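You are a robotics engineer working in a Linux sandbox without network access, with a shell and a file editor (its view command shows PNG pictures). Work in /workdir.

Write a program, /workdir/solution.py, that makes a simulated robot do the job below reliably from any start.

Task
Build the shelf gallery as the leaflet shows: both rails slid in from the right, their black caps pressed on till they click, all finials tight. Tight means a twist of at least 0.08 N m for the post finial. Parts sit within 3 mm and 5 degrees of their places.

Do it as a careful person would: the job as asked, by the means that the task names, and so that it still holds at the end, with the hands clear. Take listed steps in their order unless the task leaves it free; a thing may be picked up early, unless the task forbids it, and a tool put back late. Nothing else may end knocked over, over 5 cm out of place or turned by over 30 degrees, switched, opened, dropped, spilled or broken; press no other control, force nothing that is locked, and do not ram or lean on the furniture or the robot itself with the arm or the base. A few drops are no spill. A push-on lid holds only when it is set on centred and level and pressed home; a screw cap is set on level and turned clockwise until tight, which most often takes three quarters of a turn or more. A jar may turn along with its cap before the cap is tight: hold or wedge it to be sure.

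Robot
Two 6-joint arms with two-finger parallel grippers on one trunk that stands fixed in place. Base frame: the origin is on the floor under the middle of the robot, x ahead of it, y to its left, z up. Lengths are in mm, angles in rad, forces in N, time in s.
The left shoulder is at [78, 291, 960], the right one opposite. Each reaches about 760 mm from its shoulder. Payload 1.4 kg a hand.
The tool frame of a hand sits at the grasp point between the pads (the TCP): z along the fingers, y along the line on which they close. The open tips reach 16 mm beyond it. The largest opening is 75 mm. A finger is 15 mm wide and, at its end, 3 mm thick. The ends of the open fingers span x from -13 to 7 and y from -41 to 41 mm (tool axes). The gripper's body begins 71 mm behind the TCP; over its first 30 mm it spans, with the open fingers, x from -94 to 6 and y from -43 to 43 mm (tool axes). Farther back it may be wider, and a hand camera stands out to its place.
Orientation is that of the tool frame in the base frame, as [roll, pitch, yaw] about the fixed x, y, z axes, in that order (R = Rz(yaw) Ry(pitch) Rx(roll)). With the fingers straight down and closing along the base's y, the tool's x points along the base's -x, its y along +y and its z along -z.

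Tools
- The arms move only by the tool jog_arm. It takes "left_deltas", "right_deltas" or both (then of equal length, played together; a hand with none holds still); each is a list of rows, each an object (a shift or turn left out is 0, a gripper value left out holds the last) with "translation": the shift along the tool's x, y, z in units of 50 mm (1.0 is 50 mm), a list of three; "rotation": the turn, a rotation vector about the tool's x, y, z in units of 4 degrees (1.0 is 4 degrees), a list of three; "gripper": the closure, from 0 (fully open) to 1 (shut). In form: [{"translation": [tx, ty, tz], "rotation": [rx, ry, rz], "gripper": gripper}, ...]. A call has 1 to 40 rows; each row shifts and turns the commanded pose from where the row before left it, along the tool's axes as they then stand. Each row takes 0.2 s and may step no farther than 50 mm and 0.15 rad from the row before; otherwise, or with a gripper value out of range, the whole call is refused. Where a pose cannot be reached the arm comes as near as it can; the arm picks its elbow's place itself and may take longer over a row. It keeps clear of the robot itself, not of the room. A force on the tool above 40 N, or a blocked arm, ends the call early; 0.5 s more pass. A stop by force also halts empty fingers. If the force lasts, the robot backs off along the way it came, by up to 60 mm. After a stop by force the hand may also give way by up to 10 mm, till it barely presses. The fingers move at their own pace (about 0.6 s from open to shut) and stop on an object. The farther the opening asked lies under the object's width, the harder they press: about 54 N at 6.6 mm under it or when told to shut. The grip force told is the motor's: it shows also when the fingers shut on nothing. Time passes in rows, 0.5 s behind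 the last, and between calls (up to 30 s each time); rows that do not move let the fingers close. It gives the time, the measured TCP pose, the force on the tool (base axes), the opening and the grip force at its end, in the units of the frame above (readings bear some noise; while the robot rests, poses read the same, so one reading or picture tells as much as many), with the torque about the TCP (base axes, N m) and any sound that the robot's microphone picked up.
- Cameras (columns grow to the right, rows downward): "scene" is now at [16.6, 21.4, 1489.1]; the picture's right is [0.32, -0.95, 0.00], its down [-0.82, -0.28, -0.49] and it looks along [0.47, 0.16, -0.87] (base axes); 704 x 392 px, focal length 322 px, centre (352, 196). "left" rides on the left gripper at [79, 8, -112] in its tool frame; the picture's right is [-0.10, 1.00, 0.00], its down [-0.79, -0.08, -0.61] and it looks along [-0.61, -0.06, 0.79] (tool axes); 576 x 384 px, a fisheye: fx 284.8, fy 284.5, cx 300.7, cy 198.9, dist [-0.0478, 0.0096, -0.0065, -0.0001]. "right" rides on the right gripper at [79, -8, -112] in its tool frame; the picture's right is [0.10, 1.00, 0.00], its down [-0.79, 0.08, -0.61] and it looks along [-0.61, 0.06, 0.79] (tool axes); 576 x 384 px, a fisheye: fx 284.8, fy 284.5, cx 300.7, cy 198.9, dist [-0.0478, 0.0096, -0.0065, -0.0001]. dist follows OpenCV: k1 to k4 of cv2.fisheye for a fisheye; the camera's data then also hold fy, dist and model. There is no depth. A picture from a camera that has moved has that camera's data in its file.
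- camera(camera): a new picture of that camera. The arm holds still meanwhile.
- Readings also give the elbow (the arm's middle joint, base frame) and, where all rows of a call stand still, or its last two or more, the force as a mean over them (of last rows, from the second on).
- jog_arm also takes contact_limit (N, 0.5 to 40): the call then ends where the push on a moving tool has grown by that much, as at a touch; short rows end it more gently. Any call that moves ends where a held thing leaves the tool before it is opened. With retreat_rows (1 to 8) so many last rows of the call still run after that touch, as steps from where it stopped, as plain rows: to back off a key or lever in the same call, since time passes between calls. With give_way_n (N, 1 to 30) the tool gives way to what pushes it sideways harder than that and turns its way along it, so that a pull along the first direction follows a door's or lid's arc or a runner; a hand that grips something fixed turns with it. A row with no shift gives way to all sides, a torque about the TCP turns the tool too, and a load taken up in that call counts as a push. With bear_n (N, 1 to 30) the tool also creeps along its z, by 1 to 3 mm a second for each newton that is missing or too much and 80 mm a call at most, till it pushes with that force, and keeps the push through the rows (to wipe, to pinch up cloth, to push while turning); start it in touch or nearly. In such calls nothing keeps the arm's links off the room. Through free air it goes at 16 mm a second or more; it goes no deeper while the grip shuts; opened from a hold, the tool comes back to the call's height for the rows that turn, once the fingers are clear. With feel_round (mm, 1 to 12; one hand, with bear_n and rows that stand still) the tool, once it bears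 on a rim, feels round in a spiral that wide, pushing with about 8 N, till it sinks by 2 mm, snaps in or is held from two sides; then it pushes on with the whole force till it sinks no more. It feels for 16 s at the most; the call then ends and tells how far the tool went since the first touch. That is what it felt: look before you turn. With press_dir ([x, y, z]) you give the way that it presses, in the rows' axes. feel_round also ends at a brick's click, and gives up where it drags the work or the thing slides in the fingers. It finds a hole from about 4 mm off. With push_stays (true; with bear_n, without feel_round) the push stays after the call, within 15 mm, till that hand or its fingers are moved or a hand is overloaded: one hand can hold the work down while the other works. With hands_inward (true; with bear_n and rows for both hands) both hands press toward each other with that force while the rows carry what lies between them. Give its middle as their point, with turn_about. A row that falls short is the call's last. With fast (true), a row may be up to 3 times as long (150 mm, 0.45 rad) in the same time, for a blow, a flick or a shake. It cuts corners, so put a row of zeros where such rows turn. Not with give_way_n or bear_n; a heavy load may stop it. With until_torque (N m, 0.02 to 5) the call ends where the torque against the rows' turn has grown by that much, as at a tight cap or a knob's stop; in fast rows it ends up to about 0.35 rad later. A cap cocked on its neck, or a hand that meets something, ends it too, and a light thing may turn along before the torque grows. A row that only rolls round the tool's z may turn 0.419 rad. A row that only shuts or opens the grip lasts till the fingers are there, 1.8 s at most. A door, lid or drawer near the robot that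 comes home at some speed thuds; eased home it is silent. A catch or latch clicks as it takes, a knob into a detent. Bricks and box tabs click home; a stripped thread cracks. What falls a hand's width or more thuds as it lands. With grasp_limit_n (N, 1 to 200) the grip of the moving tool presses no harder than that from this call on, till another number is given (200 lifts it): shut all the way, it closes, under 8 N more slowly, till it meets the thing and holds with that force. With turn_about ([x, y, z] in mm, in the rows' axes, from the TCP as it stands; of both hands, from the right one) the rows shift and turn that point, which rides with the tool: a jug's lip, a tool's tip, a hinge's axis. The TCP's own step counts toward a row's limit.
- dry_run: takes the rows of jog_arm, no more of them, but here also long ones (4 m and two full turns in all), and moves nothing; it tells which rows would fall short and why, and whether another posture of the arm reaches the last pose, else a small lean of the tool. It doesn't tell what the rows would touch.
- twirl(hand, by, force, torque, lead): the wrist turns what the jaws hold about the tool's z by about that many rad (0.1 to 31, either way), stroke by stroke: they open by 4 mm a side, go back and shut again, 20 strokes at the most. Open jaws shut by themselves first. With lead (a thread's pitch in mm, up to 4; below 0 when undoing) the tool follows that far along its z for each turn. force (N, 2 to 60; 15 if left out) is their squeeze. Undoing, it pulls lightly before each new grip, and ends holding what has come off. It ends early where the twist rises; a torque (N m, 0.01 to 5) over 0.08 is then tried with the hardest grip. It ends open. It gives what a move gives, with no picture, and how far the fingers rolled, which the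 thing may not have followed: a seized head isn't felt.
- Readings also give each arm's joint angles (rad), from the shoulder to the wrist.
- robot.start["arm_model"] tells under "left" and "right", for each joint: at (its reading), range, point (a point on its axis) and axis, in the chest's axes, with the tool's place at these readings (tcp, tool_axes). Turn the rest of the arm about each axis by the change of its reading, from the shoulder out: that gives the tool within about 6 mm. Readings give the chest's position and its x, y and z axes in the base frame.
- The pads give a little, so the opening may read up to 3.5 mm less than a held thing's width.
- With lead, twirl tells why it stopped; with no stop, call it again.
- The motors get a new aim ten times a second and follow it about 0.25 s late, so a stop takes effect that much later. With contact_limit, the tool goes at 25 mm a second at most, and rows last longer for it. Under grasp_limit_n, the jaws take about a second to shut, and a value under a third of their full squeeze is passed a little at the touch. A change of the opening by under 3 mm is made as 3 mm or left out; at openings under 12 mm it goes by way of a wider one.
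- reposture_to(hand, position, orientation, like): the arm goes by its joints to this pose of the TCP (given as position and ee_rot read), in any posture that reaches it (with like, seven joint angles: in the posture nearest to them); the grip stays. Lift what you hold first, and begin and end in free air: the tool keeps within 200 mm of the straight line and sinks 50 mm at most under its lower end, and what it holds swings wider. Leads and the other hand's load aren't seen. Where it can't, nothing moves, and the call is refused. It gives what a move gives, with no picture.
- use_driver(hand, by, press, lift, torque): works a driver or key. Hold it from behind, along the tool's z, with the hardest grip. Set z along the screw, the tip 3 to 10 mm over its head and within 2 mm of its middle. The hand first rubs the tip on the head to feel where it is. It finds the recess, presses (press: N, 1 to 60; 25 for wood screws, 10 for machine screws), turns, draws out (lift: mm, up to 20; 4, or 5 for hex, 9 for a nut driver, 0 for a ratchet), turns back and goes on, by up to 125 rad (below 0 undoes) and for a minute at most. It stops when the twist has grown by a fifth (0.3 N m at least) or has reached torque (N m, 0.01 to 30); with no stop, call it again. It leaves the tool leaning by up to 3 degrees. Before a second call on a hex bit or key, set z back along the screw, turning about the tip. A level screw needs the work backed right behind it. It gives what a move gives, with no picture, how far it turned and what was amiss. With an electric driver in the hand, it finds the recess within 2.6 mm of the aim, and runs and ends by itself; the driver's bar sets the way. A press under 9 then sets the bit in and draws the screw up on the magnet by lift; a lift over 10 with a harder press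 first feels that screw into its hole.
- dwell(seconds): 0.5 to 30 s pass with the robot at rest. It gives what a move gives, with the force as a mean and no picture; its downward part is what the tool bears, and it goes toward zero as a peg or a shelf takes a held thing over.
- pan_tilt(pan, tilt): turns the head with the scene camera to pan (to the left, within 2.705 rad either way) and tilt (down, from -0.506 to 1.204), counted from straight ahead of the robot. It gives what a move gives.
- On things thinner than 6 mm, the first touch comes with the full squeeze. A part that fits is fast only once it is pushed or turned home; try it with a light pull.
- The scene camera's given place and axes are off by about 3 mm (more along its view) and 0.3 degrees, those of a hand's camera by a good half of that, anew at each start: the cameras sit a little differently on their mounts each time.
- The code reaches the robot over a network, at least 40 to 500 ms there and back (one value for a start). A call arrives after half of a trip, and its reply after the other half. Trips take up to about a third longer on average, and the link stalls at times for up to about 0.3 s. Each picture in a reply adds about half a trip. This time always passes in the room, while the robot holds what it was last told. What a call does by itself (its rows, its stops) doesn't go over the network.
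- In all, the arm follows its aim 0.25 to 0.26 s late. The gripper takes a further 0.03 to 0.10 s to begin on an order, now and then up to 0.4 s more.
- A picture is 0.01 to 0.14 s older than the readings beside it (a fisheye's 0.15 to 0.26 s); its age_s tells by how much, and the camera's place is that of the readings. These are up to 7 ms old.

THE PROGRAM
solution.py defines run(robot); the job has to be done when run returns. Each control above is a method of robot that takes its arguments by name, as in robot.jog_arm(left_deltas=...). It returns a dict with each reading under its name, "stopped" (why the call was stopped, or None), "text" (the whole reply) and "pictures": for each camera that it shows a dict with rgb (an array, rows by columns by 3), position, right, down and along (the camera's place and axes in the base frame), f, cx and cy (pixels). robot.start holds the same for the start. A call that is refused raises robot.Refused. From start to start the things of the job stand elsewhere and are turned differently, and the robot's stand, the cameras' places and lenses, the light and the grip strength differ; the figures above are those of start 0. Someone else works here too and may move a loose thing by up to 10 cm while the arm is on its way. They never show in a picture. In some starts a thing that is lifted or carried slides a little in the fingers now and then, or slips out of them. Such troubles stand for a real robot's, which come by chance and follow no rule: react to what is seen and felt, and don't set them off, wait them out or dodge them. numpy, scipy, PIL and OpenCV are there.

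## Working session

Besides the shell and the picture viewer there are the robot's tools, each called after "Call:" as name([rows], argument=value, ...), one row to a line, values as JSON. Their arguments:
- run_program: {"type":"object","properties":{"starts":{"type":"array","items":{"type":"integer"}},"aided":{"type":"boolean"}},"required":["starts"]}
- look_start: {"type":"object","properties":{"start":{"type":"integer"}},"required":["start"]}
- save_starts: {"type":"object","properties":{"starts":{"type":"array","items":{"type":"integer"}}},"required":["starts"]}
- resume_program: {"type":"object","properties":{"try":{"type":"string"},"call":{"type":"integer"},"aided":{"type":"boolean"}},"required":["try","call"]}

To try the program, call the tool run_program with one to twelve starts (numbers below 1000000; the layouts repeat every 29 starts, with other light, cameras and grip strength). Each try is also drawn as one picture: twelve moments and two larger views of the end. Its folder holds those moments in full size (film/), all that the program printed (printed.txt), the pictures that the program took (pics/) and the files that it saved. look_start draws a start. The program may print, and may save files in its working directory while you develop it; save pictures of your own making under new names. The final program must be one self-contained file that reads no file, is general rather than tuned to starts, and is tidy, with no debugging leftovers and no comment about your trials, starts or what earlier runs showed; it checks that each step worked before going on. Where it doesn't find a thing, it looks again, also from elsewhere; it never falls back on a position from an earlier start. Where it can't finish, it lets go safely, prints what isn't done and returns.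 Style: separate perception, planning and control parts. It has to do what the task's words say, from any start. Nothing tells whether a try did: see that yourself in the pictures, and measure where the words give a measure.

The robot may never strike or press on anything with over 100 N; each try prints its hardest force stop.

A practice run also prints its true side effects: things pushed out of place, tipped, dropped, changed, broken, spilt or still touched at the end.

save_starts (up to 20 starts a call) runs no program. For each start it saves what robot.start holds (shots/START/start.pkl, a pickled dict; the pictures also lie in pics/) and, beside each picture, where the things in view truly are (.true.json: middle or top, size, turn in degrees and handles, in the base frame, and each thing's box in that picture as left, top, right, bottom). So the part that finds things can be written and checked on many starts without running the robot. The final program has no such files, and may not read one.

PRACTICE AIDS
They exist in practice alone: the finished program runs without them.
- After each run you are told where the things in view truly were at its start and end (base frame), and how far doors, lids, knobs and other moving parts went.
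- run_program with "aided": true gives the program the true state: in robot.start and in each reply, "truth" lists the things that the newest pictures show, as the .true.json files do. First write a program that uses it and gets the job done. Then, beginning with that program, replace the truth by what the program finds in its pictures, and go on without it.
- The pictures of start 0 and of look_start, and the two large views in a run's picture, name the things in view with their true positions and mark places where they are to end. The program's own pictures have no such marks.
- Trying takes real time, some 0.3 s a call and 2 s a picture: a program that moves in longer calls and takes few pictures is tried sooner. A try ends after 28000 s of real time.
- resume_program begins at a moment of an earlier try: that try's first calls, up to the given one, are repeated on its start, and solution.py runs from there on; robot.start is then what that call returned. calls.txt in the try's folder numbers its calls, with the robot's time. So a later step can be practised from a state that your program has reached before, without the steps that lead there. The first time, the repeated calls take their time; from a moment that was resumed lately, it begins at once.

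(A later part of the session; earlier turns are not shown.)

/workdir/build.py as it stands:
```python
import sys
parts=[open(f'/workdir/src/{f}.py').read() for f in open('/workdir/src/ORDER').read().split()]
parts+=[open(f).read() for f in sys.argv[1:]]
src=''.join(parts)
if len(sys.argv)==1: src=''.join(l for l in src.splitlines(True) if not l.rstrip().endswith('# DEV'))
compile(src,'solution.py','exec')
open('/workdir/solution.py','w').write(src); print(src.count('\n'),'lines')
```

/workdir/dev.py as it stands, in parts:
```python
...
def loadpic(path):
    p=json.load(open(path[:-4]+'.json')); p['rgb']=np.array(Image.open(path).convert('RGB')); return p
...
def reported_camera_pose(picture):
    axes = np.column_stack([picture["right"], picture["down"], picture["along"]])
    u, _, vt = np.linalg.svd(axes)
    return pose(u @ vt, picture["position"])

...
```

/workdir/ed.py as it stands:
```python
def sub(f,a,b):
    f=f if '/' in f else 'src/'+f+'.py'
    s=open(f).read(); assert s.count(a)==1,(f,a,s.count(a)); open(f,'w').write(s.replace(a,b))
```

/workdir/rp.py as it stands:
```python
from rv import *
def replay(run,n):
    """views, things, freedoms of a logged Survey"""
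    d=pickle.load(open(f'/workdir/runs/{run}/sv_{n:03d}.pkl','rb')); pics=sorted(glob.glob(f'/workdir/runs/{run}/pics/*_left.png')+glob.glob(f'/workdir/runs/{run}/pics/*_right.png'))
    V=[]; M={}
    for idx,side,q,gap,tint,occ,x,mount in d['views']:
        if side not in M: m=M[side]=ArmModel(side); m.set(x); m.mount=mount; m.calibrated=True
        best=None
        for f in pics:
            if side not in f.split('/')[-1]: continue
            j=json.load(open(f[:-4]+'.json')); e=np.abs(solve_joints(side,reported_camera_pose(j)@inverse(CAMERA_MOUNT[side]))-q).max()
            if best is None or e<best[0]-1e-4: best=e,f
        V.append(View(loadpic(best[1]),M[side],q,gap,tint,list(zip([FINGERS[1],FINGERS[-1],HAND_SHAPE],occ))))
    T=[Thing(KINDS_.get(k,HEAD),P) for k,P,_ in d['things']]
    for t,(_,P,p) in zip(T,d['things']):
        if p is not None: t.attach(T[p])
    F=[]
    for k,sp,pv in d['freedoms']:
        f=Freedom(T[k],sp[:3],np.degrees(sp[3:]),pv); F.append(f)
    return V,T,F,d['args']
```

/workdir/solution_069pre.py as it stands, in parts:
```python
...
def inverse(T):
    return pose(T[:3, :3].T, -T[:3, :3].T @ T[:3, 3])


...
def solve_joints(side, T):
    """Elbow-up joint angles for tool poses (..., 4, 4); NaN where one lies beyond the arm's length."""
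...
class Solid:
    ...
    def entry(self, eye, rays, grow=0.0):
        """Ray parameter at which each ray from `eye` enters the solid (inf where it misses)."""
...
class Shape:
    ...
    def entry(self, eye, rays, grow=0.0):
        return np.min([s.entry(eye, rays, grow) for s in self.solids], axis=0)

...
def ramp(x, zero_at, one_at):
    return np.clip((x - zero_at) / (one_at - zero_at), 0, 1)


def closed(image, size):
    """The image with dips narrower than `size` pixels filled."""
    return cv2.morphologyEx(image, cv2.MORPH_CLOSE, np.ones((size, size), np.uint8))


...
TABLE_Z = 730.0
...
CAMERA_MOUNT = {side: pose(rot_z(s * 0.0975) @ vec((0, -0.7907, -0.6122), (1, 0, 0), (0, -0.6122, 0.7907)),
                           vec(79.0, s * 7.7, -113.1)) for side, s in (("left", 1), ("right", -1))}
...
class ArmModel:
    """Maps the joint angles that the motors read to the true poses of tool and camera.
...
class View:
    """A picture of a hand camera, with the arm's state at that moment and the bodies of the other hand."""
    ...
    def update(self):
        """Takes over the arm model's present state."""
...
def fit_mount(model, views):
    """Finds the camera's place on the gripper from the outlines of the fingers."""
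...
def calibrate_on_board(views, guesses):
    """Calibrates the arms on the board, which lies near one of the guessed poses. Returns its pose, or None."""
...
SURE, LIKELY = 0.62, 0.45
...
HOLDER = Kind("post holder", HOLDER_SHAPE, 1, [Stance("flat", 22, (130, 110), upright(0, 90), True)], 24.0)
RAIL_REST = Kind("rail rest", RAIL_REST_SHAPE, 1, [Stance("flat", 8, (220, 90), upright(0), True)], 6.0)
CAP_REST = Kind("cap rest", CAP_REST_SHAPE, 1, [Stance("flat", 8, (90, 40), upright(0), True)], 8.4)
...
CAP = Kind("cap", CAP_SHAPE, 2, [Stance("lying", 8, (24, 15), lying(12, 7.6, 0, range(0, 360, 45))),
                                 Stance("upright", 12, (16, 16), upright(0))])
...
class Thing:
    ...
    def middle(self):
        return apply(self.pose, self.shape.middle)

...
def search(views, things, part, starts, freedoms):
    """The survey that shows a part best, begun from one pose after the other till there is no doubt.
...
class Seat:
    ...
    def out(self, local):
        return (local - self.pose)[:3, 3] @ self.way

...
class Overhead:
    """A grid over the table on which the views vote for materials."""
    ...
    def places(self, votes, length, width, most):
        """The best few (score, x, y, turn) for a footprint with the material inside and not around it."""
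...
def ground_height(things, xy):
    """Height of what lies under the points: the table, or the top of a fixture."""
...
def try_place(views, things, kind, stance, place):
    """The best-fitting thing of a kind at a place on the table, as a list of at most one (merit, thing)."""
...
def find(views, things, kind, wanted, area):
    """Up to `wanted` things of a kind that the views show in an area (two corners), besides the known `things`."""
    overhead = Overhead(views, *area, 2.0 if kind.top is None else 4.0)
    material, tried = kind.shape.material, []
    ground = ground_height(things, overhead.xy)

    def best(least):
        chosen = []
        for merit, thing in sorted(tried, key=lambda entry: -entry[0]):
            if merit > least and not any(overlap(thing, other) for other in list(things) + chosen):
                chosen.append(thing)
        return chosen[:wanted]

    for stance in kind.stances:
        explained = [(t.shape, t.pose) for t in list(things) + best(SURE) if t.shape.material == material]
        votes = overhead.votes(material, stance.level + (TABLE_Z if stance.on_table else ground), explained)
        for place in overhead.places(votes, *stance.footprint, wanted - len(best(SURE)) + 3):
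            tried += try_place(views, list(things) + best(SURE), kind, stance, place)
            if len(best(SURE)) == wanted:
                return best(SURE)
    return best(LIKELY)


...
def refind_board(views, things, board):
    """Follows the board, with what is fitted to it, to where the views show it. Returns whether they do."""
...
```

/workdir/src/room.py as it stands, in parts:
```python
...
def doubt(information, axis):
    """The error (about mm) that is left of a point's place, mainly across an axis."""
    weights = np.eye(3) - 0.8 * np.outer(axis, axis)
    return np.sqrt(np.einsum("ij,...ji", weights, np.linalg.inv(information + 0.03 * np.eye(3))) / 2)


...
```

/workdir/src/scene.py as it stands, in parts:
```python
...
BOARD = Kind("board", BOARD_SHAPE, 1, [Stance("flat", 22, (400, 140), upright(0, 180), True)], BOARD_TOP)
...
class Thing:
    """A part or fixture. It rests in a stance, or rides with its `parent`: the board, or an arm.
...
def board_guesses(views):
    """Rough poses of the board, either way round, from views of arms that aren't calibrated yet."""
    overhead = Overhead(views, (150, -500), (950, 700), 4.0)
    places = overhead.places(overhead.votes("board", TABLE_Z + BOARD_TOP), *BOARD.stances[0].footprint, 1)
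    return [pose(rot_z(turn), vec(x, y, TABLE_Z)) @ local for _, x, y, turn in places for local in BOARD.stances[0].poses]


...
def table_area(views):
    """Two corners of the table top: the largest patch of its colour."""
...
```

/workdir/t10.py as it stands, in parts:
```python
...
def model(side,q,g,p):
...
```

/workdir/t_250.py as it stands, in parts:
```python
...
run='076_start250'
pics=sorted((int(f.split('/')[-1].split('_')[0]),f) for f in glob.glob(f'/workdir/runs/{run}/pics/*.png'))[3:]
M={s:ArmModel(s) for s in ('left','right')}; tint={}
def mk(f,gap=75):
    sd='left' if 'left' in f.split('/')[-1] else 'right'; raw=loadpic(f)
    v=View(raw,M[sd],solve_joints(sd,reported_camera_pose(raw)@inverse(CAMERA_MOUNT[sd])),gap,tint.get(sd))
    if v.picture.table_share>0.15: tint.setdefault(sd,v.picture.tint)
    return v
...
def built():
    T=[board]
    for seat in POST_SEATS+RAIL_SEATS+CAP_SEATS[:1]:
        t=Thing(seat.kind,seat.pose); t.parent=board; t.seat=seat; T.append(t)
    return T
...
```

View /workdir/v/a.png

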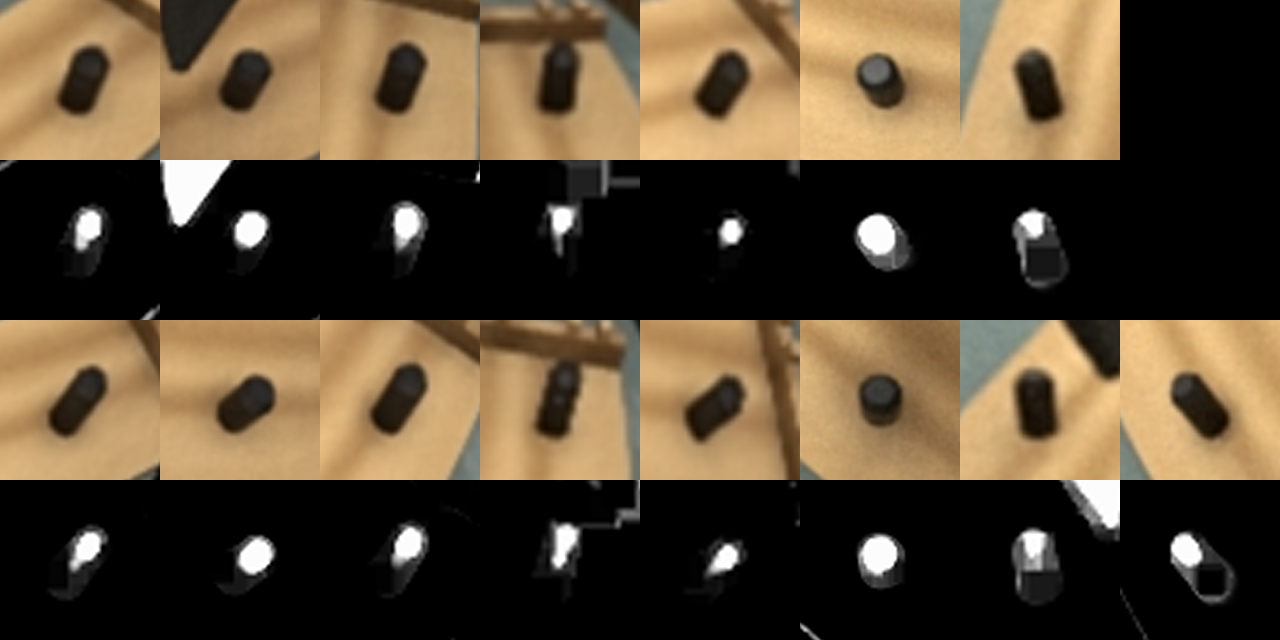

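```bash
cd /workdir; cp -r src src_bak11; python - <<'EOF'
from ed import sub
sub('scene','''    """Up to `wanted` things of a kind that the views show in an area (two corners), besides the known `things`."""
    overhead''','''    """Up to `wanted` things of a kind that the views show in an area (two corners), besides the known `things`.

    Shadows outvote a black cap, so these get a second, wider search. What that brings up has to be
    beyond doubt, as has a part that seems to lie right by a fitted one of its kind."""
    overhead''')
sub('scene','''    ground = ground_height(things, overhead.xy)

    def best(least):''','''    ground = ground_height(things, overhead.xy)
    fitted = [t for t in things if t.kind is kind and t.seat is not None]

    def by_fitted(thing):
        return any(np.linalg.norm(t.middle - thing.middle) < 35 for t in fitted)

    def best(least):''')
sub('scene','''    for stance in kind.stances:
        explained = [(t.shape, t.pose) for t in list(things) + best(SURE) if t.shape.material == material]
        votes = overhead.votes(material, stance.level + (TABLE_Z if stance.on_table else ground), explained)
        for place in overhead.places(votes, *stance.footprint, wanted - len(best(SURE)) + 3):
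            tried += try_place(views, list(things) + best(SURE), kind, stance, place)
''','''    for wide, stance in itertools.product((False, True) if kind is CAP else (False,), kind.stances):
        explained = [(t.shape, t.pose) for t in list(things) + best(SURE) if t.shape.material == material]
        votes = overhead.votes(material, stance.level + (TABLE_Z if stance.on_table else ground), explained)
        for place in overhead.places(votes, *stance.footprint, wanted - len(best(SURE)) + (24 if wide else 3)):
            tried += [(merit, thing) for merit, thing in try_place(views, list(things) + best(SURE), kind, stance, place)
                      if merit > SURE or not (wide or by_fitted(thing))]
''')
EOF
cat > t_250b.py <<'EOF'
from t_250 import *
for lo,hi in ((668,736),(747,815),(831,899),(914,982),(998,1066),(1081,1149)):
    W=[mk(f) for n,f in pics if lo<=n<=hi]; T=built(); refind_board(W,T,board)
    for kind in (HOLDER,RAIL_REST,CAP_REST): T+=find(W,T,kind,1,area)
    t0=time.time(); f=find(W,T,CAP,1,area); P(lo,len(W),[(t.stance.name,t.middle) for t in f],'%.1fs'%(time.time()-t0))
    oh=Overhead(W,*area,2.0); g=ground_height(T,oh.xy)
    for st in CAP.stances:
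        votes=oh.votes('black',st.level+g,[(t.shape,t.pose) for t in T if t.shape.material=='black'])
        r=[(round(float(m),2),k,t.middle.round().tolist()) for k,pl in enumerate(oh.places(votes,*st.footprint,25)) for m,t in try_place(W,T,CAP,st,pl)]
        P('   ',st.name,len(r),sorted(r,reverse=True)[:4])
EOF
time python t_250b.py
```

```text
[489.6  140.56 730.  ]
668 17 [('lying', array([819.67, 499.63, 737.52]))] 5.6s
    lying 25 [(0.65, 8, [820.0, 500.0, 738.0]), (0.5, 13, [817.0, 521.0, 738.0]), (0.42, 0, [534.0, -40.0, 763.0]), (0.36, 22, [767.0, 6.0, 737.0])]
    upright 25 [(0.8, 12, [313.0, -87.0, 748.0]), (0.39, 21, [757.0, 54.0, 743.0]), (0.39, 14, [529.0, -59.0, 766.0]), (0.36, 24, [793.0, 485.0, 744.0])]
747 17 [('upright', array([312.85, -86.7 , 748.56]))] 11.7s
    lying 25 [(0.6, 12, [817.0, 500.0, 738.0]), (0.52, 15, [814.0, 515.0, 738.0]), (0.49, 0, [530.0, -52.0, 761.0]), (0.45, 7, [775.0, 88.0, 738.0])]
    upright 25 [(0.78, 22, [313.0, -87.0, 749.0]), (0.31, 8, [803.0, 489.0, 741.0]), (0.28, 23, [761.0, 234.0, 744.0]), (0.28, 15, [765.0, 83.0, 742.0])]
831 17 [('upright', array([313.05, -86.74, 748.59]))] 10.4s
    lying 21 [(0.4, 17, [783.0, 87.0, 737.0]), (0.38, 11, [750.0, -13.0, 738.0]), (0.38, 0, [538.0, -53.0, 762.0]), (0.37, 20, [774.0, 9.0, 738.0])]
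    upright 23 [(0.76, 11, [313.0, -87.0, 749.0]), (0.39, 16, [421.0, -56.0, 743.0]), (0.37, 6, [802.0, 522.0, 741.0]), (0.36, 5, [529.0, -58.0, 766.0])]
914 17 [('upright', array([313.03, -86.73, 748.37]))] 2.4s
    lying 25 [(0.57, 7, [818.0, 502.0, 737.0]), (0.43, 12, [772.0, 85.0, 737.0]), (0.39, 23, [764.0, 6.0, 738.0]), (0.39, 0, [526.0, -48.0, 761.0])]
    upright 25 [(0.81, 3, [313.0, -87.0, 748.0]), (0.38, 6, [801.0, 491.0, 741.0]), (0.37, 24, [792.0, 485.0, 744.0]), (0.36, 10, [799.0, 519.0, 741.0])]
998 17 [('lying', array([817.45, 503.03, 737.83]))] 5.6s
    lying 25 [(0.64, 10, [817.0, 503.0, 738.0]), (0.46, 13, [807.0, 113.0, 737.0]), (0.46, 0, [529.0, -47.0, 762.0]), (0.44, 8, [778.0, 87.0, 738.0])]
    upright 25 [(0.44, 7, [535.0, -60.0, 742.0]), (0.33, 10, [801.0, 496.0, 741.0]), (0.28, 17, [767.0, 82.0, 742.0]), (0.27, 8, [812.0, -58.0, 742.0])]
1081 17 [('lying', array([820.3 , 500.14, 737.63]))] 6.6s
    lying 25 [(0.63, 15, [820.0, 500.0, 738.0]), (0.6, 9, [820.0, 514.0, 737.0]), (0.44, 13, [772.0, 91.0, 738.0]), (0.44, 0, [539.0, -51.0, 762.0])]
    upright 25 [(0.75, 13, [313.0, -87.0, 748.0]), (0.37, 19, [791.0, 485.0, 744.0]), (0.35, 4, [535.0, -57.0, 765.0]), (0.33, 23, [803.0, 498.0, 740.0])]
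real	1m51.800s
user	1m51.290s
sys	0m0.921s
```

```bash
cd /workdir; python - <<'EOF'
from ed import sub
sub('edges','''        dark = ramp(closed(self.light, 45) - self.light, 0.25, 0.55)
        return closed(dark * ramp(red, 0.02, 0.06) * ramp(red + yellow, 0.65, 0.45), 7)''','''        darker = closed(self.light, 45) - self.light
        wood_glow = 0.25 * ramp(darker, 0.9, 1.3)
        return closed(ramp(darker, 0.25, 0.55) * ramp(red, 0.02, 0.06) * ramp(red + yellow - wood_glow, 0.65, 0.45), 7)''')
EOF
cat > t_250c.py <<'EOF'
from t_250 import *
from multiprocessing import Pool
def go(r):
    lo,hi=r; out=[]
    W=[mk(f) for n,f in pics if lo<=n<=hi]; T=built(); refind_board(W,T,board)
    for kind in (HOLDER,RAIL_REST,CAP_REST): T+=find(W,T,kind,1,area)
    oh=Overhead(W,*area,2.0); g=ground_height(T,oh.xy)
    for st in CAP.stances:
        votes=oh.votes('black',st.level+g,[(t.shape,t.pose) for t in T if t.shape.material=='black'])
        out.append('%d %s '%(lo,st.name)+' '.join('%.2f@%d,%d=%s'%(*pl[:3],['%.2f'%m for m,t in try_place(W,T,CAP,st,pl)][:1]) for pl in oh.places(votes,*st.footprint,6)))
    return '\n'.join(out)
cv2.setNumThreads(1)
with Pool(6) as p: P('\n'.join(p.map(go,((668,736),(747,815),(831,899),(914,982),(998,1066),(1081,1149)))))
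EOF
nproc; time OMP_NUM_THREADS=1 OPENBLAS_NUM_THREADS=1 python t_250c.py; ls t_*.py | tr '\n' ' '
```

```text
2
[489.6  140.56 730.  ]
668 lying 0.65@527,-51=['0.42'] 0.50@533,269=['0.25'] 0.50@313,-91=['0.51'] 0.49@531,247=['0.27'] 0.44@527,107=['0.21'] 0.43@529,169=['0.20']
668 upright 0.66@313,-89=['0.97'] 0.47@529,251=['0.16'] 0.43@517,-45=['0.36'] 0.43@531,271=['0.25'] 0.42@523,101=['0.15'] 0.42@521,15=['0.16']
747 lying 0.58@525,-49=['0.46'] 0.52@313,-89=['0.58'] 0.50@531,247=['0.30'] 0.49@279,703=['0.40'] 0.48@525,9=['0.23'] 0.48@543,-51=['0.31']
747 upright 0.66@313,-87=['0.97'] 0.52@529,245=['0.29'] 0.50@737,-53=['0.22'] 0.48@277,697=['0.26'] 0.45@527,183=['0.13'] 0.45@539,-57=['0.27']
831 lying 0.61@527,-51=['0.38'] 0.53@533,269=['0.35'] 0.52@529,171=['0.22'] 0.51@531,247=['0.30'] 0.51@313,-89=['0.57'] 0.45@527,89=['0.17']
831 upright 0.68@313,-87=['0.97'] 0.51@529,249=['0.25'] 0.51@527,169=['0.18'] 0.48@531,275=['0.27'] 0.48@737,-55=['0.20'] 0.42@525,91=['0.15']
914 lying 0.61@525,-51=['0.44'] 0.55@533,269=['0.26'] 0.54@313,-91=['0.52'] 0.51@531,247=['0.27'] 0.46@523,9=['0.25'] 0.46@529,169=['0.23']
914 upright 0.69@313,-89=['0.97'] 0.49@531,263=['0.16'] 0.48@529,247=['0.26'] 0.47@527,167=['0.15'] 0.42@521,9=['0.17'] 0.42@517,-45=['0.15']
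998 lying 0.59@525,-49=['0.46'] 0.55@531,249=['0.22'] 0.49@533,271=['0.28'] 0.49@313,-89=['0.60'] 0.46@527,91=['0.21'] 0.45@527,169=['0.18']
998 upright 0.65@313,-87=['0.98'] 0.55@529,247=['0.20'] 0.46@749,227=['0.26'] 0.44@525,91=['0.15'] 0.44@525,169=['0.23'] 0.43@739,-53=['0.23']
1081 lying 0.64@527,-51=['0.38'] 0.50@531,251=['0.28'] 0.49@313,-91=['0.61'] 0.45@529,169=['0.18'] 0.45@527,103=['0.18'] 0.45@533,273=['0.25']
1081 upright 0.67@313,-87=['0.96'] 0.49@529,253=['0.17'] 0.44@517,-45=['0.24'] 0.42@531,273=['0.24'] 0.42@525,103=['0.14'] 0.41@527,179=['0.11']
t_250.py t_250b.py t_250c.py t_dry.py t_esc.py t_f3.py t_g.py t_g2.py t_g3.py t_g4.py t_g5.py t_g6.py t_hold.py t_holes.py t_leaf.py t_lean.py t_lim.py t_lim2.py t_lim3.py t_mem.py t_p84.py t_prod.py t_r83.py t_rail.py t_rake.py t_rest.py t_rst.py t_rst2.py t_s86.py t_spin.py t_strk.py t_stub.py t_stuck.py t_wr.py 
real	0m19.424s
user	0m35.966s
sys	0m1.349s
```

```bash
cd /workdir; cp src_bak11/scene.py src/scene.py; python - <<'EOF'
from ed import sub
sub('scene','''    """Up to `wanted` things of a kind that the views show in an area (two corners), besides the known `things`."""
    overhead''','''    """Up to `wanted` things of a kind that the views show in an area (two corners), besides the known `things`.

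    A part that seems to lie right by a fitted one of its kind has to be beyond doubt."""
    overhead''')
sub('scene','''    ground = ground_height(things, overhead.xy)

    def best(least):
        chosen = []
        for merit, thing in sorted(tried, key=lambda entry: -entry[0]):
            if merit > least and not any(''','''    ground = ground_height(things, overhead.xy)

    def by_fitted(thing):
        return any(t.kind is kind and t.seat is not None and np.linalg.norm(t.middle - thing.middle) < 35 for t in things)

    def best(least):
        chosen = []
        for merit, thing in sorted(tried, key=lambda entry: -entry[0]):
            needed = SURE if by_fitted(thing) else least
            if merit > needed and not any(''')
EOF
diff src_bak11/scene.py src/scene.py; diff src_bak11/edges.py src/edges.py
cat > t_capreg.py <<'EOF'
from rp import *
import sys,time,builtins,pickle; P=builtins.print
from multiprocessing import Pool
np.set_printoptions(precision=1,suppress=True,linewidth=200)
def go(run):
    pics=sorted((int(f.split('/')[-1].split('_')[0]),f) for f in glob.glob(f'/workdir/runs/{run}/pics/*.png'))[3:]
    M={s:ArmModel(s) for s in ('left','right')}; tint={}
    def mk(f,gap=75):
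        sd='left' if 'left' in f.split('/')[-1] else 'right'; raw=loadpic(f)
        v=View(raw,M[sd],solve_joints(sd,reported_camera_pose(raw)@inverse(CAMERA_MOUNT[sd])),gap,tint.get(sd))
        if v.picture.table_share>0.15: tint.setdefault(sd,v.picture.tint)
        return v
    V=[mk(f) for n,f in pics[:17]]
    for s in M: fit_mount(M[s],[v for v in V if v.model.side==s][:4]); M[s].calibrated=True
    for v in V: v.update()
    B=calibrate_on_board(V,board_guesses(V)); area=table_area(V); T=[Thing(BOARD,B,BOARD.stances[0])]
    for kind in (HOLDER,RAIL_REST,CAP_REST): T+=find(V,T,kind,1,area)
    f=find(V,T,CAP,2,area); out='%s rest %s '%(run,T[-1].middle)+' '.join('%s %s m%.2f'%(t.stance.name,t.middle,try_place(V,T+[o for o in f if o is not t],CAP,t.stance,(0,*t.middle[:2],0))[0][0]) for t in f)
    P(out,flush=True)
cv2.setNumThreads(1)
with Pool(2) as p: p.map(go,['076_start%d'%s for s in (238,241,244,250,254,257,261)]+['075_start%d'%s for s in (231,233,235,236,237)],1)
EOF
ls runs | grep 075; time OMP_NUM_THREADS=1 OPENBLAS_NUM_THREADS=1 python t_capreg.py;  OMP_NUM_THREADS=1 python - <<'EOF'
from t_250 import *
for lo,hi in ((747,815),(1081,1149)):
    W=[mk(f) for n,f in pics if lo<=n<=hi]; T=built(); refind_board(W,T,board)
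    for kind in (HOLDER,RAIL_REST,CAP_REST): T+=find(W,T,kind,1,area)
    P([(t.stance.name,t.middle) for t in find(W,T,CAP,1,area)])
EOF
```

```text
397c397,399
<     """Up to `wanted` things of a kind that the views show in an area (two corners), besides the known `things`."""
---
>     """Up to `wanted` things of a kind that the views show in an area (two corners), besides the known `things`.
> 
>     A part that seems to lie right by a fitted one of its kind has to be beyond doubt."""
401a404,406
>     def by_fitted(thing):
>         return any(t.kind is kind and t.seat is not None and np.linalg.norm(t.middle - thing.middle) < 35 for t in things)
> 
405c410,411
<             if merit > least and not any(overlap(thing, other) for other in list(things) + chosen):
---
>             needed = SURE if by_fitted(thing) else least
>             if merit > needed and not any(overlap(thing, other) for other in list(things) + chosen):
78,79c78,80
<         dark = ramp(closed(self.light, 45) - self.light, 0.25, 0.55)
<         return closed(dark * ramp(red, 0.02, 0.06) * ramp(red + yellow, 0.65, 0.45), 7)
---
>         darker = closed(self.light, 45) - self.light
>         wood_glow = 0.25 * ramp(darker, 0.9, 1.3)
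>         return closed(ramp(darker, 0.25, 0.55) * ramp(red, 0.02, 0.06) * ramp(red + yellow - wood_glow, 0.65, 0.45), 7)
075_start231
075_start232
075_start233
075_start234
075_start235
075_start236
075_start237
076_start238 rest [217.7 393.6 734.8] lying [239.  383.  746.2] m0.90 lying [194.5 406.2 746.5] m0.88
076_start241 rest [316.6 243.9 734.4] lying [291.2 240.1 746.3] m0.96 lying [341.  247.2 745.8] m0.93
076_start244 rest [242.5 434.  734.5] lying [265.7 430.4 746.1] m0.93 lying [215.8 438.5 746.5] m0.90
076_start250 rest [345.5 324.6 733.2] lying [368.6 332.3 746.1] m0.96 lying [320.9 315.8 746.3] m0.93
076_start254 rest [347.8 289.7 734. ] lying [322.1 286.9 745.9] m0.92 lying [372.3 293.7 745.7] m0.90
076_start257 rest [377.1 428.6 734.1] lying [399.1 437.5 746.6] m0.96 lying [352.4 418.4 746.8] m0.94
076_start261 rest [394.4 210.9 733.9] lying [368.6 217.4 746.3] m0.94 lying [417.4 205.6 746.1] m0.93
075_start231 rest [286.  364.4 734.3] lying [308.  373.6 746.3] m0.91 lying [262.2 354.5 746.3] m0.81
075_start233 rest [290.8 396.9 733.3] lying [314.  399.3 746.3] m0.94 lying [264.4 393.9 746.5] m0.94
075_start235 rest [282.7 360.1 734.2] lying [304.9 368.8 746.2] m0.94 lying [258.6 351.1 746.6] m0.92
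075_start237 rest [368.9 416.9 734. ] lying [393.  416.5 746.8] m0.93 lying [342.4 416.8 746.8] m0.79
075_start236 rest [353.7 386.9 733.7] lying [377.2 383.1 746.2] m0.95 lying [327.8 391.3 746.6] m0.95
[489.6  140.56 730.  ]
[('upright', array([312.86, -86.67, 748.54]))]
[('upright', array([313.43, -86.56, 748.43]))]
real	0m27.438s
user	0m53.083s
sys	0m0.520s
```

```bash
cd /workdir; python build.py; python -m py_compile solution.py && diff solution_076.py solution.py; cp solution.py solution_077.py; md5sum solution.py; grep -c "DEV" solution.py
```

```text
2896 lines
446,447c446,448
<         dark = ramp(closed(self.light, 45) - self.light, 0.25, 0.55)
<         return closed(dark * ramp(red, 0.02, 0.06) * ramp(red + yellow, 0.65, 0.45), 7)
---
>         darker = closed(self.light, 45) - self.light
>         wood_glow = 0.25 * ramp(darker, 0.9, 1.3)
>         return closed(ramp(darker, 0.25, 0.55) * ramp(red, 0.02, 0.06) * ramp(red + yellow - wood_glow, 0.65, 0.45), 7)
1214c1215,1217
<     """Up to `wanted` things of a kind that the views show in an area (two corners), besides the known `things`."""
---
>     """Up to `wanted` things of a kind that the views show in an area (two corners), besides the known `things`.
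> 
>     A part that seems to lie right by a fitted one of its kind has to be beyond doubt."""
1218a1222,1224
>     def by_fitted(thing):
>         return any(t.kind is kind and t.seat is not None and np.linalg.norm(t.middle - thing.middle) < 35 for t in things)
> 
1222c1228,1229
<             if merit > least and not any(overlap(thing, other) for other in list(things) + chosen):
---
>             needed = SURE if by_fitted(thing) else least
>             if merit > needed and not any(overlap(thing, other) for other in list(things) + chosen):
47c3843da3c66ed9704abe023918887e  solution.py
0
```

Call:
run_program(starts=[279,280,281,282,284,285,287])

```text
start 279: the program ran to its end; ended at 3736 s after 1735 calls; force stops 0; side effects: none; picture: runs/077_start279/film.png
truly, at the start (base frame, mm): oak shelf board middle [499.0, 145.0, 742.0], turned 89.0 degrees; gallery post middle [567.0, 558.0, 778.0], turned 151.0 degrees; gallery post middle [638.0, 216.0, 778.0], turned 136.0 degrees; gallery post middle [573.0, 412.0, 778.0], turned 40.0 degrees; gallery post middle [319.0, 228.0, 778.0], turned 67.0 degrees; gallery post middle [323.0, 466.0, 778.0], turned 49.0 degrees; gallery rail middle [317.0, -47.0, 750.0], turned 171.0 degrees; gallery rail middle [366.0, -55.0, 750.0], turned 171.0 degrees; post finial middle [630.0, -83.0, 740.0], turned -20.0 degrees; post finial middle [402.0, -312.0, 740.0], turned 131.0 degrees; post finial middle [499.0, -347.0, 740.0], turned -25.0 degrees; post finial middle [693.0, -148.0, 740.0], turned -125.0 degrees; post finial middle [579.0, -138.0, 740.0], turned 165.0 degrees; rail end cap middle [330.0, 320.0, 746.0], turned -161.0 degrees; rail end cap middle [377.0, 336.0, 746.0],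 turned -161.0 degrees; rail rest middle [342.0, -55.0, 740.0], turned -99.0 degrees
truly, at the end (base frame, mm): oak shelf board middle [498.0, 145.0, 742.0], turned 89.0 degrees; gallery post middle [545.0, 224.0, 785.0], turned 86.0 degrees; gallery post middle [547.0, 303.0, 785.0], turned -91.0 degrees; gallery post middle [543.0, 144.0, 785.0], turned -94.0 degrees; gallery post middle [542.0, 64.0, 785.0], turned 86.0 degrees; gallery post middle [540.0, -16.0, 785.0], turned 87.0 degrees; gallery rail middle [543.0, 138.0, 807.0], turned -1.0 degrees; gallery rail middle [543.0, 138.0, 775.0], turned -1.0 degrees; post finial middle [547.0, 303.0, 840.0], turned -135.0 degrees; post finial middle [542.0, 64.0, 840.0], turned 135.0 degrees; post finial middle [540.0, -16.0, 840.0], turned 170.0 degrees; post finial middle [545.0, 224.0, 840.0], turned 175.0 degrees; post finial middle [543.0, 144.0, 840.0], turned 82.0 degrees; rail end cap middle [539.0, -40.0, 775.0], turned 179.0 degrees; rail end cap middle [539.0, -40.0, 807.0], turned 179.0 degrees; end cap rest middle [356.0, 327.0, 735.0], turned -70.0 degrees
The shelf gallery is built.

start 280: the program ran to its end; ended at 3085 s after 1482 calls; force stops 0; side effects: none; picture: runs/077_start280/film.png
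truly, at the start (base frame, mm): oak shelf board middle [468.0, 3.0, 742.0], turned -94.0 degrees; gallery post middle [274.0, 427.0, 778.0], turned 12.0 degrees; gallery post middle [452.0, 512.0, 778.0], turned -139.0 degrees; gallery post middle [566.0, 281.0, 778.0], turned 166.0 degrees; gallery post middle [322.0, 428.0, 778.0], turned -94.0 degrees; gallery post middle [498.0, 260.0, 778.0], turned 94.0 degrees; gallery rail middle [245.0, -2.0, 750.0], turned -179.0 degrees; gallery rail middle [295.0, -2.0, 750.0], turned -179.0 degrees; post finial middle [412.0, -280.0, 740.0], turned 152.0 degrees; post finial middle [331.0, -283.0, 740.0], turned 102.0 degrees; post finial middle [430.0, -416.0, 740.0], turned -60.0 degrees; post finial middle [556.0, -239.0, 740.0], turned 25.0 degrees; post finial middle [699.0, -268.0, 740.0], turned -135.0 degrees; rail end cap middle [289.0, 336.0, 746.0], turned -176.0 degrees; rail end cap middle [339.0, 339.0, 746.0], turned -176.0 degrees; end cap rest middle [315.0, 337.0, 735.0], turned -86.0 degrees
truly, at the end (base frame, mm): oak shelf board middle [468.0, 3.0, 742.0], turned -94.0 degrees; gallery post middle [411.0, -152.0, 785.0], turned -94.0 degrees; gallery post middle [429.0, 87.0, 785.0], turned -97.0 degrees; gallery post middle [417.0, -73.0, 785.0], turned 83.0 degrees; gallery post middle [423.0, 7.0, 785.0], turned -95.0 degrees; gallery post middle [436.0, 167.0, 785.0], turned 84.0 degrees; gallery rail middle [424.0, 13.0, 807.0], turned 176.0 degrees; gallery rail middle [424.0, 13.0, 775.0], turned 176.0 degrees; post finial middle [423.0, 7.0, 840.0], turned 157.0 degrees; post finial middle [429.0, 87.0, 840.0], turned -164.0 degrees; post finial middle [435.0, 167.0, 840.0], turned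 -159.0 degrees; post finial middle [411.0, -152.0, 840.0], turned 138.0 degrees; post finial middle [417.0, -73.0, 840.0], turned 129.0 degrees; rail end cap middle [437.0, 191.0, 775.0], turned 176.0 degrees; rail end cap middle [437.0, 191.0, 807.0], turned 176.0 degrees; end cap rest middle [312.0, 337.0, 735.0], turned -86.0 degrees
The shelf gallery is built.

start 281: the program ran to its end; ended at 3416 s after 1706 calls; force stops 0; side effects: none; picture: runs/077_start281/film.png
truly, at the start (base frame, mm): oak shelf board middle [552.0, 139.0, 742.0], turned -88.0 degrees; gallery post middle [466.0, 606.0, 740.0], turned 139.0 degrees; gallery post middle [306.0, 254.0, 778.0], turned -78.0 degrees; gallery post middle [417.0, 496.0, 740.0], turned 98.0 degrees; gallery post middle [428.0, 331.0, 778.0], turned 165.0 degrees; gallery post middle [675.0, 343.0, 778.0], turned 74.0 degrees; gallery rail middle [329.0, 29.0, 750.0], turned 175.0 degrees; gallery rail middle [378.0, 25.0, 750.0], turned 175.0 degrees; post finial middle [490.0, -133.0, 740.0], turned 115.0 degrees; post finial middle [539.0, -180.0, 740.0], turned 63.0 degrees; post finial middle [513.0, -327.0, 740.0], turned 134.0 degrees; post finial middle [646.0, -165.0, 740.0], turned -11.0 degrees; post finial middle [718.0, -252.0, 740.0], turned -98.0 degrees; rail end cap middle [359.0, 440.0, 746.0], turned -179.0 degrees; rail end cap middle [409.0, 441.0, 746.0], turned -179.0 degrees; rail rest middle [354.0, 24.0, 740.0], turned -95.0 degrees
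truly, at the end (base frame, mm): oak shelf board middle [552.0, 140.0, 742.0], turned -88.0 degrees; gallery post middle [504.0, 218.0, 785.0], turned 90.0 degrees; gallery post middle [510.0, 58.0, 785.0], turned -88.0 degrees; gallery post middle [501.0, 298.0, 785.0], turned 91.0 degrees; gallery post middle [513.0, -22.0, 785.0], turned 92.0 degrees; gallery post middle [507.0, 138.0, 785.0], turned 90.0 degrees; gallery rail middle [507.0, 144.0, 807.0], turned -178.0 degrees; gallery rail middle [507.0, 144.0, 775.0], turned -178.0 degrees; post finial middle [513.0, -22.0, 840.0], turned 164.0 degrees; post finial middle [507.0, 138.0, 840.0], turned 19.0 degrees; post finial middle [510.0, 58.0, 840.0], turned 159.0 degrees; post finial middle [501.0, 298.0, 840.0], turned -135.0 degrees; post finial middle [504.0, 218.0, 840.0], turned 76.0 degrees; rail end cap middle [501.0, 322.0, 775.0], turned -178.0 degrees; rail end cap middle [500.0, 322.0, 807.0], turned -178.0 degrees; end cap rest middle [386.0, 440.0, 735.0], turned -89.0 degrees
gathering: the finial slipped out of the fingers
finial 1: the finial does not go over its stud
The shelf gallery is built.

start 282: the program ran to its end; ended at 3683 s after 1543 calls; force stops 0; side effects: none; picture: runs/077_start282/film.png
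truly, at the start (base frame, mm): oak shelf board middle [570.0, 116.0, 742.0], turned -84.0 degrees; gallery post middle [445.0, 237.0, 778.0], turned -136.0 degrees; gallery post middle [597.0, 430.0, 778.0], turned 33.0 degrees; gallery post middle [362.0, 224.0, 778.0], turned -114.0 degrees; gallery post middle [378.0, 411.0, 778.0], turned -10.0 degrees; gallery post middle [305.0, 192.0, 778.0], turned 160.0 degrees; gallery rail middle [342.0, -37.0, 750.0], turned 179.0 degrees; gallery rail middle [392.0, -38.0, 750.0], turned 179.0 degrees; post finial middle [454.0, -69.0, 740.0], turned -93.0 degrees; post finial middle [455.0, -234.0, 740.0], turned 20.0 degrees; post finial middle [562.0, -128.0, 740.0], turned 57.0 degrees; post finial middle [623.0, -203.0, 740.0], turned 70.0 degrees; post finial middle [469.0, -169.0, 740.0], turned -178.0 degrees; rail end cap middle [388.0, 297.0, 746.0], turned -158.0 degrees; rail end cap middle [434.0, 315.0, 746.0], turned -158.0 degrees; end cap rest middle [412.0, 306.0, 735.0], turned -68.0 degrees
truly, at the end (base frame, mm): oak shelf board middle [570.0, 116.0, 742.0], turned -85.0 degrees; gallery post middle [518.0, 191.0, 785.0], turned 93.0 degrees; gallery post middle [510.0, 271.0, 785.0], turned -86.0 degrees; gallery post middle [533.0, 32.0, 785.0], turned -87.0 degrees; gallery post middle [525.0, 112.0, 785.0], turned -87.0 degrees; gallery post middle [541.0, -47.0, 785.0], turned 95.0 degrees; gallery rail middle [525.0, 118.0, 807.0], turned -175.0 degrees; gallery rail middle [525.0, 118.0, 775.0], turned -174.0 degrees; post finial middle [533.0, 32.0, 840.0], turned 179.0 degrees; post finial middle [541.0, -47.0, 840.0], turned 167.0 degrees; post finial middle [518.0, 191.0, 840.0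], turned 163.0 degrees; post finial middle [510.0, 271.0, 840.0], turned -135.0 degrees; post finial middle [525.0, 112.0, 840.0], turned -128.0 degrees; rail end cap middle [508.0, 295.0, 775.0], turned -175.0 degrees; rail end cap middle [509.0, 295.0, 807.0], turned -175.0 degrees; end cap rest middle [412.0, 306.0, 735.0], turned -68.0 degrees
The shelf gallery is built.

start 284: the program ran to its end; ended at 5303 s after 2476 calls; force stops 0; side effects: none; picture: runs/077_start284/film.png
truly, at the start (base frame, mm): oak shelf board middle [663.0, 77.0, 742.0], turned -106.0 degrees; gallery post middle [556.0, 334.0, 784.0], turned -133.0 degrees; gallery post middle [813.0, 432.0, 778.0], turned 46.0 degrees; gallery post middle [439.0, 289.0, 778.0], turned 1.0 degrees; gallery post middle [576.0, 545.0, 778.0], turned 38.0 degrees; gallery post middle [477.0, 431.0, 778.0], turned -82.0 degrees; gallery rail middle [426.0, 33.0, 750.0], turned 166.0 degrees; gallery rail middle [474.0, 21.0, 750.0], turned 166.0 degrees; post finial middle [450.0, -222.0, 740.0], turned 44.0 degrees; post finial middle [522.0, -204.0, 740.0], turned -84.0 degrees; post finial middle [501.0, -286.0, 740.0], turned -71.0 degrees; post finial middle [570.0, -270.0, 740.0], turned 7.0 degrees; post finial middle [581.0, -359.0, 740.0], turned -63.0 degrees; rail end cap middle [400.0, 347.0, 746.0], turned -154.0 degrees; rail end cap middle [445.0, 369.0, 746.0], turned -154.0 degrees; rail rest middle [450.0, 23.0, 740.0], turned -104.0 degrees
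truly, at the end (base frame, mm): oak shelf board middle [659.0, 77.0, 742.0], turned -105.0 degrees; gallery post middle [574.0, -66.0, 785.0], turned -105.0 degrees; gallery post middle [615.0, 89.0, 785.0], turned 73.0 degrees; gallery post middle [636.0, 166.0, 785.0], turned 74.0 degrees; gallery post middle [595.0, 11.0, 785.0], turned -107.0 degrees; gallery post middle [656.0, 243.0, 785.0], turned -105.0 degrees; gallery rail middle [617.0, 94.0, 807.0], turned -15.0 degrees; gallery rail middle [617.0, 94.0, 775.0], turned 165.0 degrees; post finial middle [656.0, 243.0, 840.0], turned -113.0 degrees; post finial middle [636.0, 166.0, 840.0], turned -144.0 degrees; post finial middle [615.0, 89.0, 840.0], turned 159.0 degrees; post finial middle [595.0, 11.0, 840.0], turned -171.0 degrees; post finial middle [574.0, -66.0, 840.0], turned 173.0 degrees; rail end cap middle [663.0, 266.0, 775.0], turned 165.0 degrees; rail end cap middle [663.0, 267.0, 807.0], turned 165.0 degrees; end cap rest middle [425.0, 359.0, 735.0], turned -64.0 degrees
upper rail: the upper rail is not to be seen in its place
upper rail: the rail does not slide
finial 1: the finial does not go over its stud
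finial 1: the finial is not in the hand as thought
The shelf gallery is built.

start 285: the program ran to its end; ended at 3322 s after 1493 calls; force stops 0; side effects: none; picture: runs/077_start285/film.png
truly, at the start (base frame, mm): oak shelf board middle [482.0, 73.0, 742.0], turned -100.0 degrees; gallery post middle [463.0, 334.0, 778.0], turned -15.0 degrees; gallery post middle [305.0, 228.0, 778.0], turned 134.0 degrees; gallery post middle [602.0, 369.0, 778.0], turned -26.0 degrees; gallery post middle [416.0, 317.0, 778.0], turned -166.0 degrees; gallery post middle [571.0, 557.0, 778.0], turned 173.0 degrees; gallery rail middle [274.0, -61.0, 750.0], turned 177.0 degrees; gallery rail middle [324.0, -64.0, 750.0], turned 177.0 degrees; post finial middle [504.0, -205.0, 740.0], turned -148.0 degrees; post finial middle [350.0, -295.0, 740.0], turned -58.0 degrees; post finial middle [600.0, -396.0, 740.0], turned -106.0 degrees; post finial middle [577.0, -258.0, 740.0], turned -85.0 degrees; post finial middle [666.0, -278.0, 740.0], turned -149.0 degrees; rail end cap middle [270.0, 372.0, 746.0], turned -158.0 degrees; rail end cap middle [316.0, 391.0, 746.0], turned -158.0 degrees; rail rest middle [300.0, -66.0, 740.0], turned -93.0 degrees
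truly, at the end (base frame, mm): oak shelf board middle [482.0, 73.0, 742.0], turned -100.0 degrees; gallery post middle [424.0, 2.0, 785.0], turned -100.0 degrees; gallery post middle [410.0, -76.0, 785.0], turned 80.0 degrees; gallery post middle [451.0, 160.0, 785.0], turned -102.0 degrees; gallery post middle [438.0, 81.0, 785.0], turned 79.0 degrees; gallery post middle [465.0, 239.0, 785.0], turned 80.0 degrees; gallery rail middle [439.0, 87.0, 775.0], turned 170.0 degrees; gallery rail middle [439.0, 87.0, 807.0], turned 170.0 degrees; post finial middle [424.0, 2.0, 840.0], turned 143.0 degrees; post finial middle [410.0, -76.0, 840.0], turned -167.0 degrees; post finial middle [451.0, 160.0, 840.0], turned -178.0 degrees; post finial middle [465.0, 239.0, 840.0], turned -140.0 degrees; post finial middle [438.0, 81.0, 840.0], turned 162.0 degrees; rail end cap middle [470.0, 263.0, 807.0], turned 170.0 degrees; rail end cap middle [469.0, 263.0, 775.0], turned 170.0 degrees; end cap rest middle [299.0, 383.0, 735.0], turned -68.0 degrees
The shelf gallery is built.

start 287: the program ran to its end; ended at 3608 s after 1642 calls; force stops 0; side effects: none; picture: runs/077_start287/film.png
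truly, at the start (base frame, mm): oak shelf board middle [525.0, 183.0, 742.0], turned -91.0 degrees; gallery post middle [602.0, 549.0, 778.0], turned -17.0 degrees; gallery post middle [494.0, 439.0, 740.0], turned -136.0 degrees; gallery post middle [634.0, 247.0, 778.0], turned 88.0 degrees; gallery post middle [280.0, 340.0, 778.0], turned -161.0 degrees; gallery post middle [411.0, 275.0, 778.0], turned -102.0 degrees; gallery rail middle [314.0, 63.0, 750.0], turned -178.0 degrees; gallery rail middle [364.0, 65.0, 750.0], turned -178.0 degrees; post finial middle [483.0, -64.0, 740.0], turned -100.0 degrees; post finial middle [587.0, -188.0, 740.0], turned 24.0 degrees; post finial middle [440.0, -190.0, 740.0], turned 43.0 degrees; post finial middle [633.0, 19.0, 740.0], turned -171.0 degrees; post finial middle [633.0, -120.0, 740.0], turned 143.0 degrees; rail end cap middle [294.0, 405.0, 746.0], turned 175.0 degrees; rail end cap middle [344.0, 400.0, 746.0], turned 175.0 degrees; rail rest middle [340.0, 60.0, 740.0], turned -88.0 degrees
truly, at the end (base frame, mm): oak shelf board middle [524.0, 184.0, 742.0], turned -91.0 degrees; gallery post middle [481.0, 265.0, 785.0], turned -95.0 degrees; gallery post middle [484.0, 345.0, 785.0], turned -94.0 degrees; gallery post middle [480.0, 185.0, 785.0], turned 85.0 degrees; gallery post middle [478.0, 105.0, 785.0], turned 88.0 degrees; gallery post middle [476.0, 25.0, 785.0], turned -91.0 degrees; gallery rail middle [480.0, 191.0, 807.0], turned 179.0 degrees; gallery rail middle [480.0, 191.0, 775.0], turned 179.0 degrees; post finial middle [478.0, 105.0, 840.0], turned 156.0 degrees; post finial middle [484.0, 345.0, 840.0], turned 156.0 degrees; post finial middle [476.0, 25.0, 840.0], turned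 179.0 degrees; post finial middle [480.0, 185.0, 840.0], turned -167.0 degrees; post finial middle [481.0, 265.0, 840.0], turned -158.0 degrees; rail end cap middle [484.0, 369.0, 775.0], turned 179.0 degrees; rail end cap middle [484.0, 369.0, 807.0], turned 179.0 degrees; end cap rest middle [323.0, 402.0, 735.0], turned -96.0 degrees
finial 3: the finial is not in the hand as thought
The shelf gallery is built.
```

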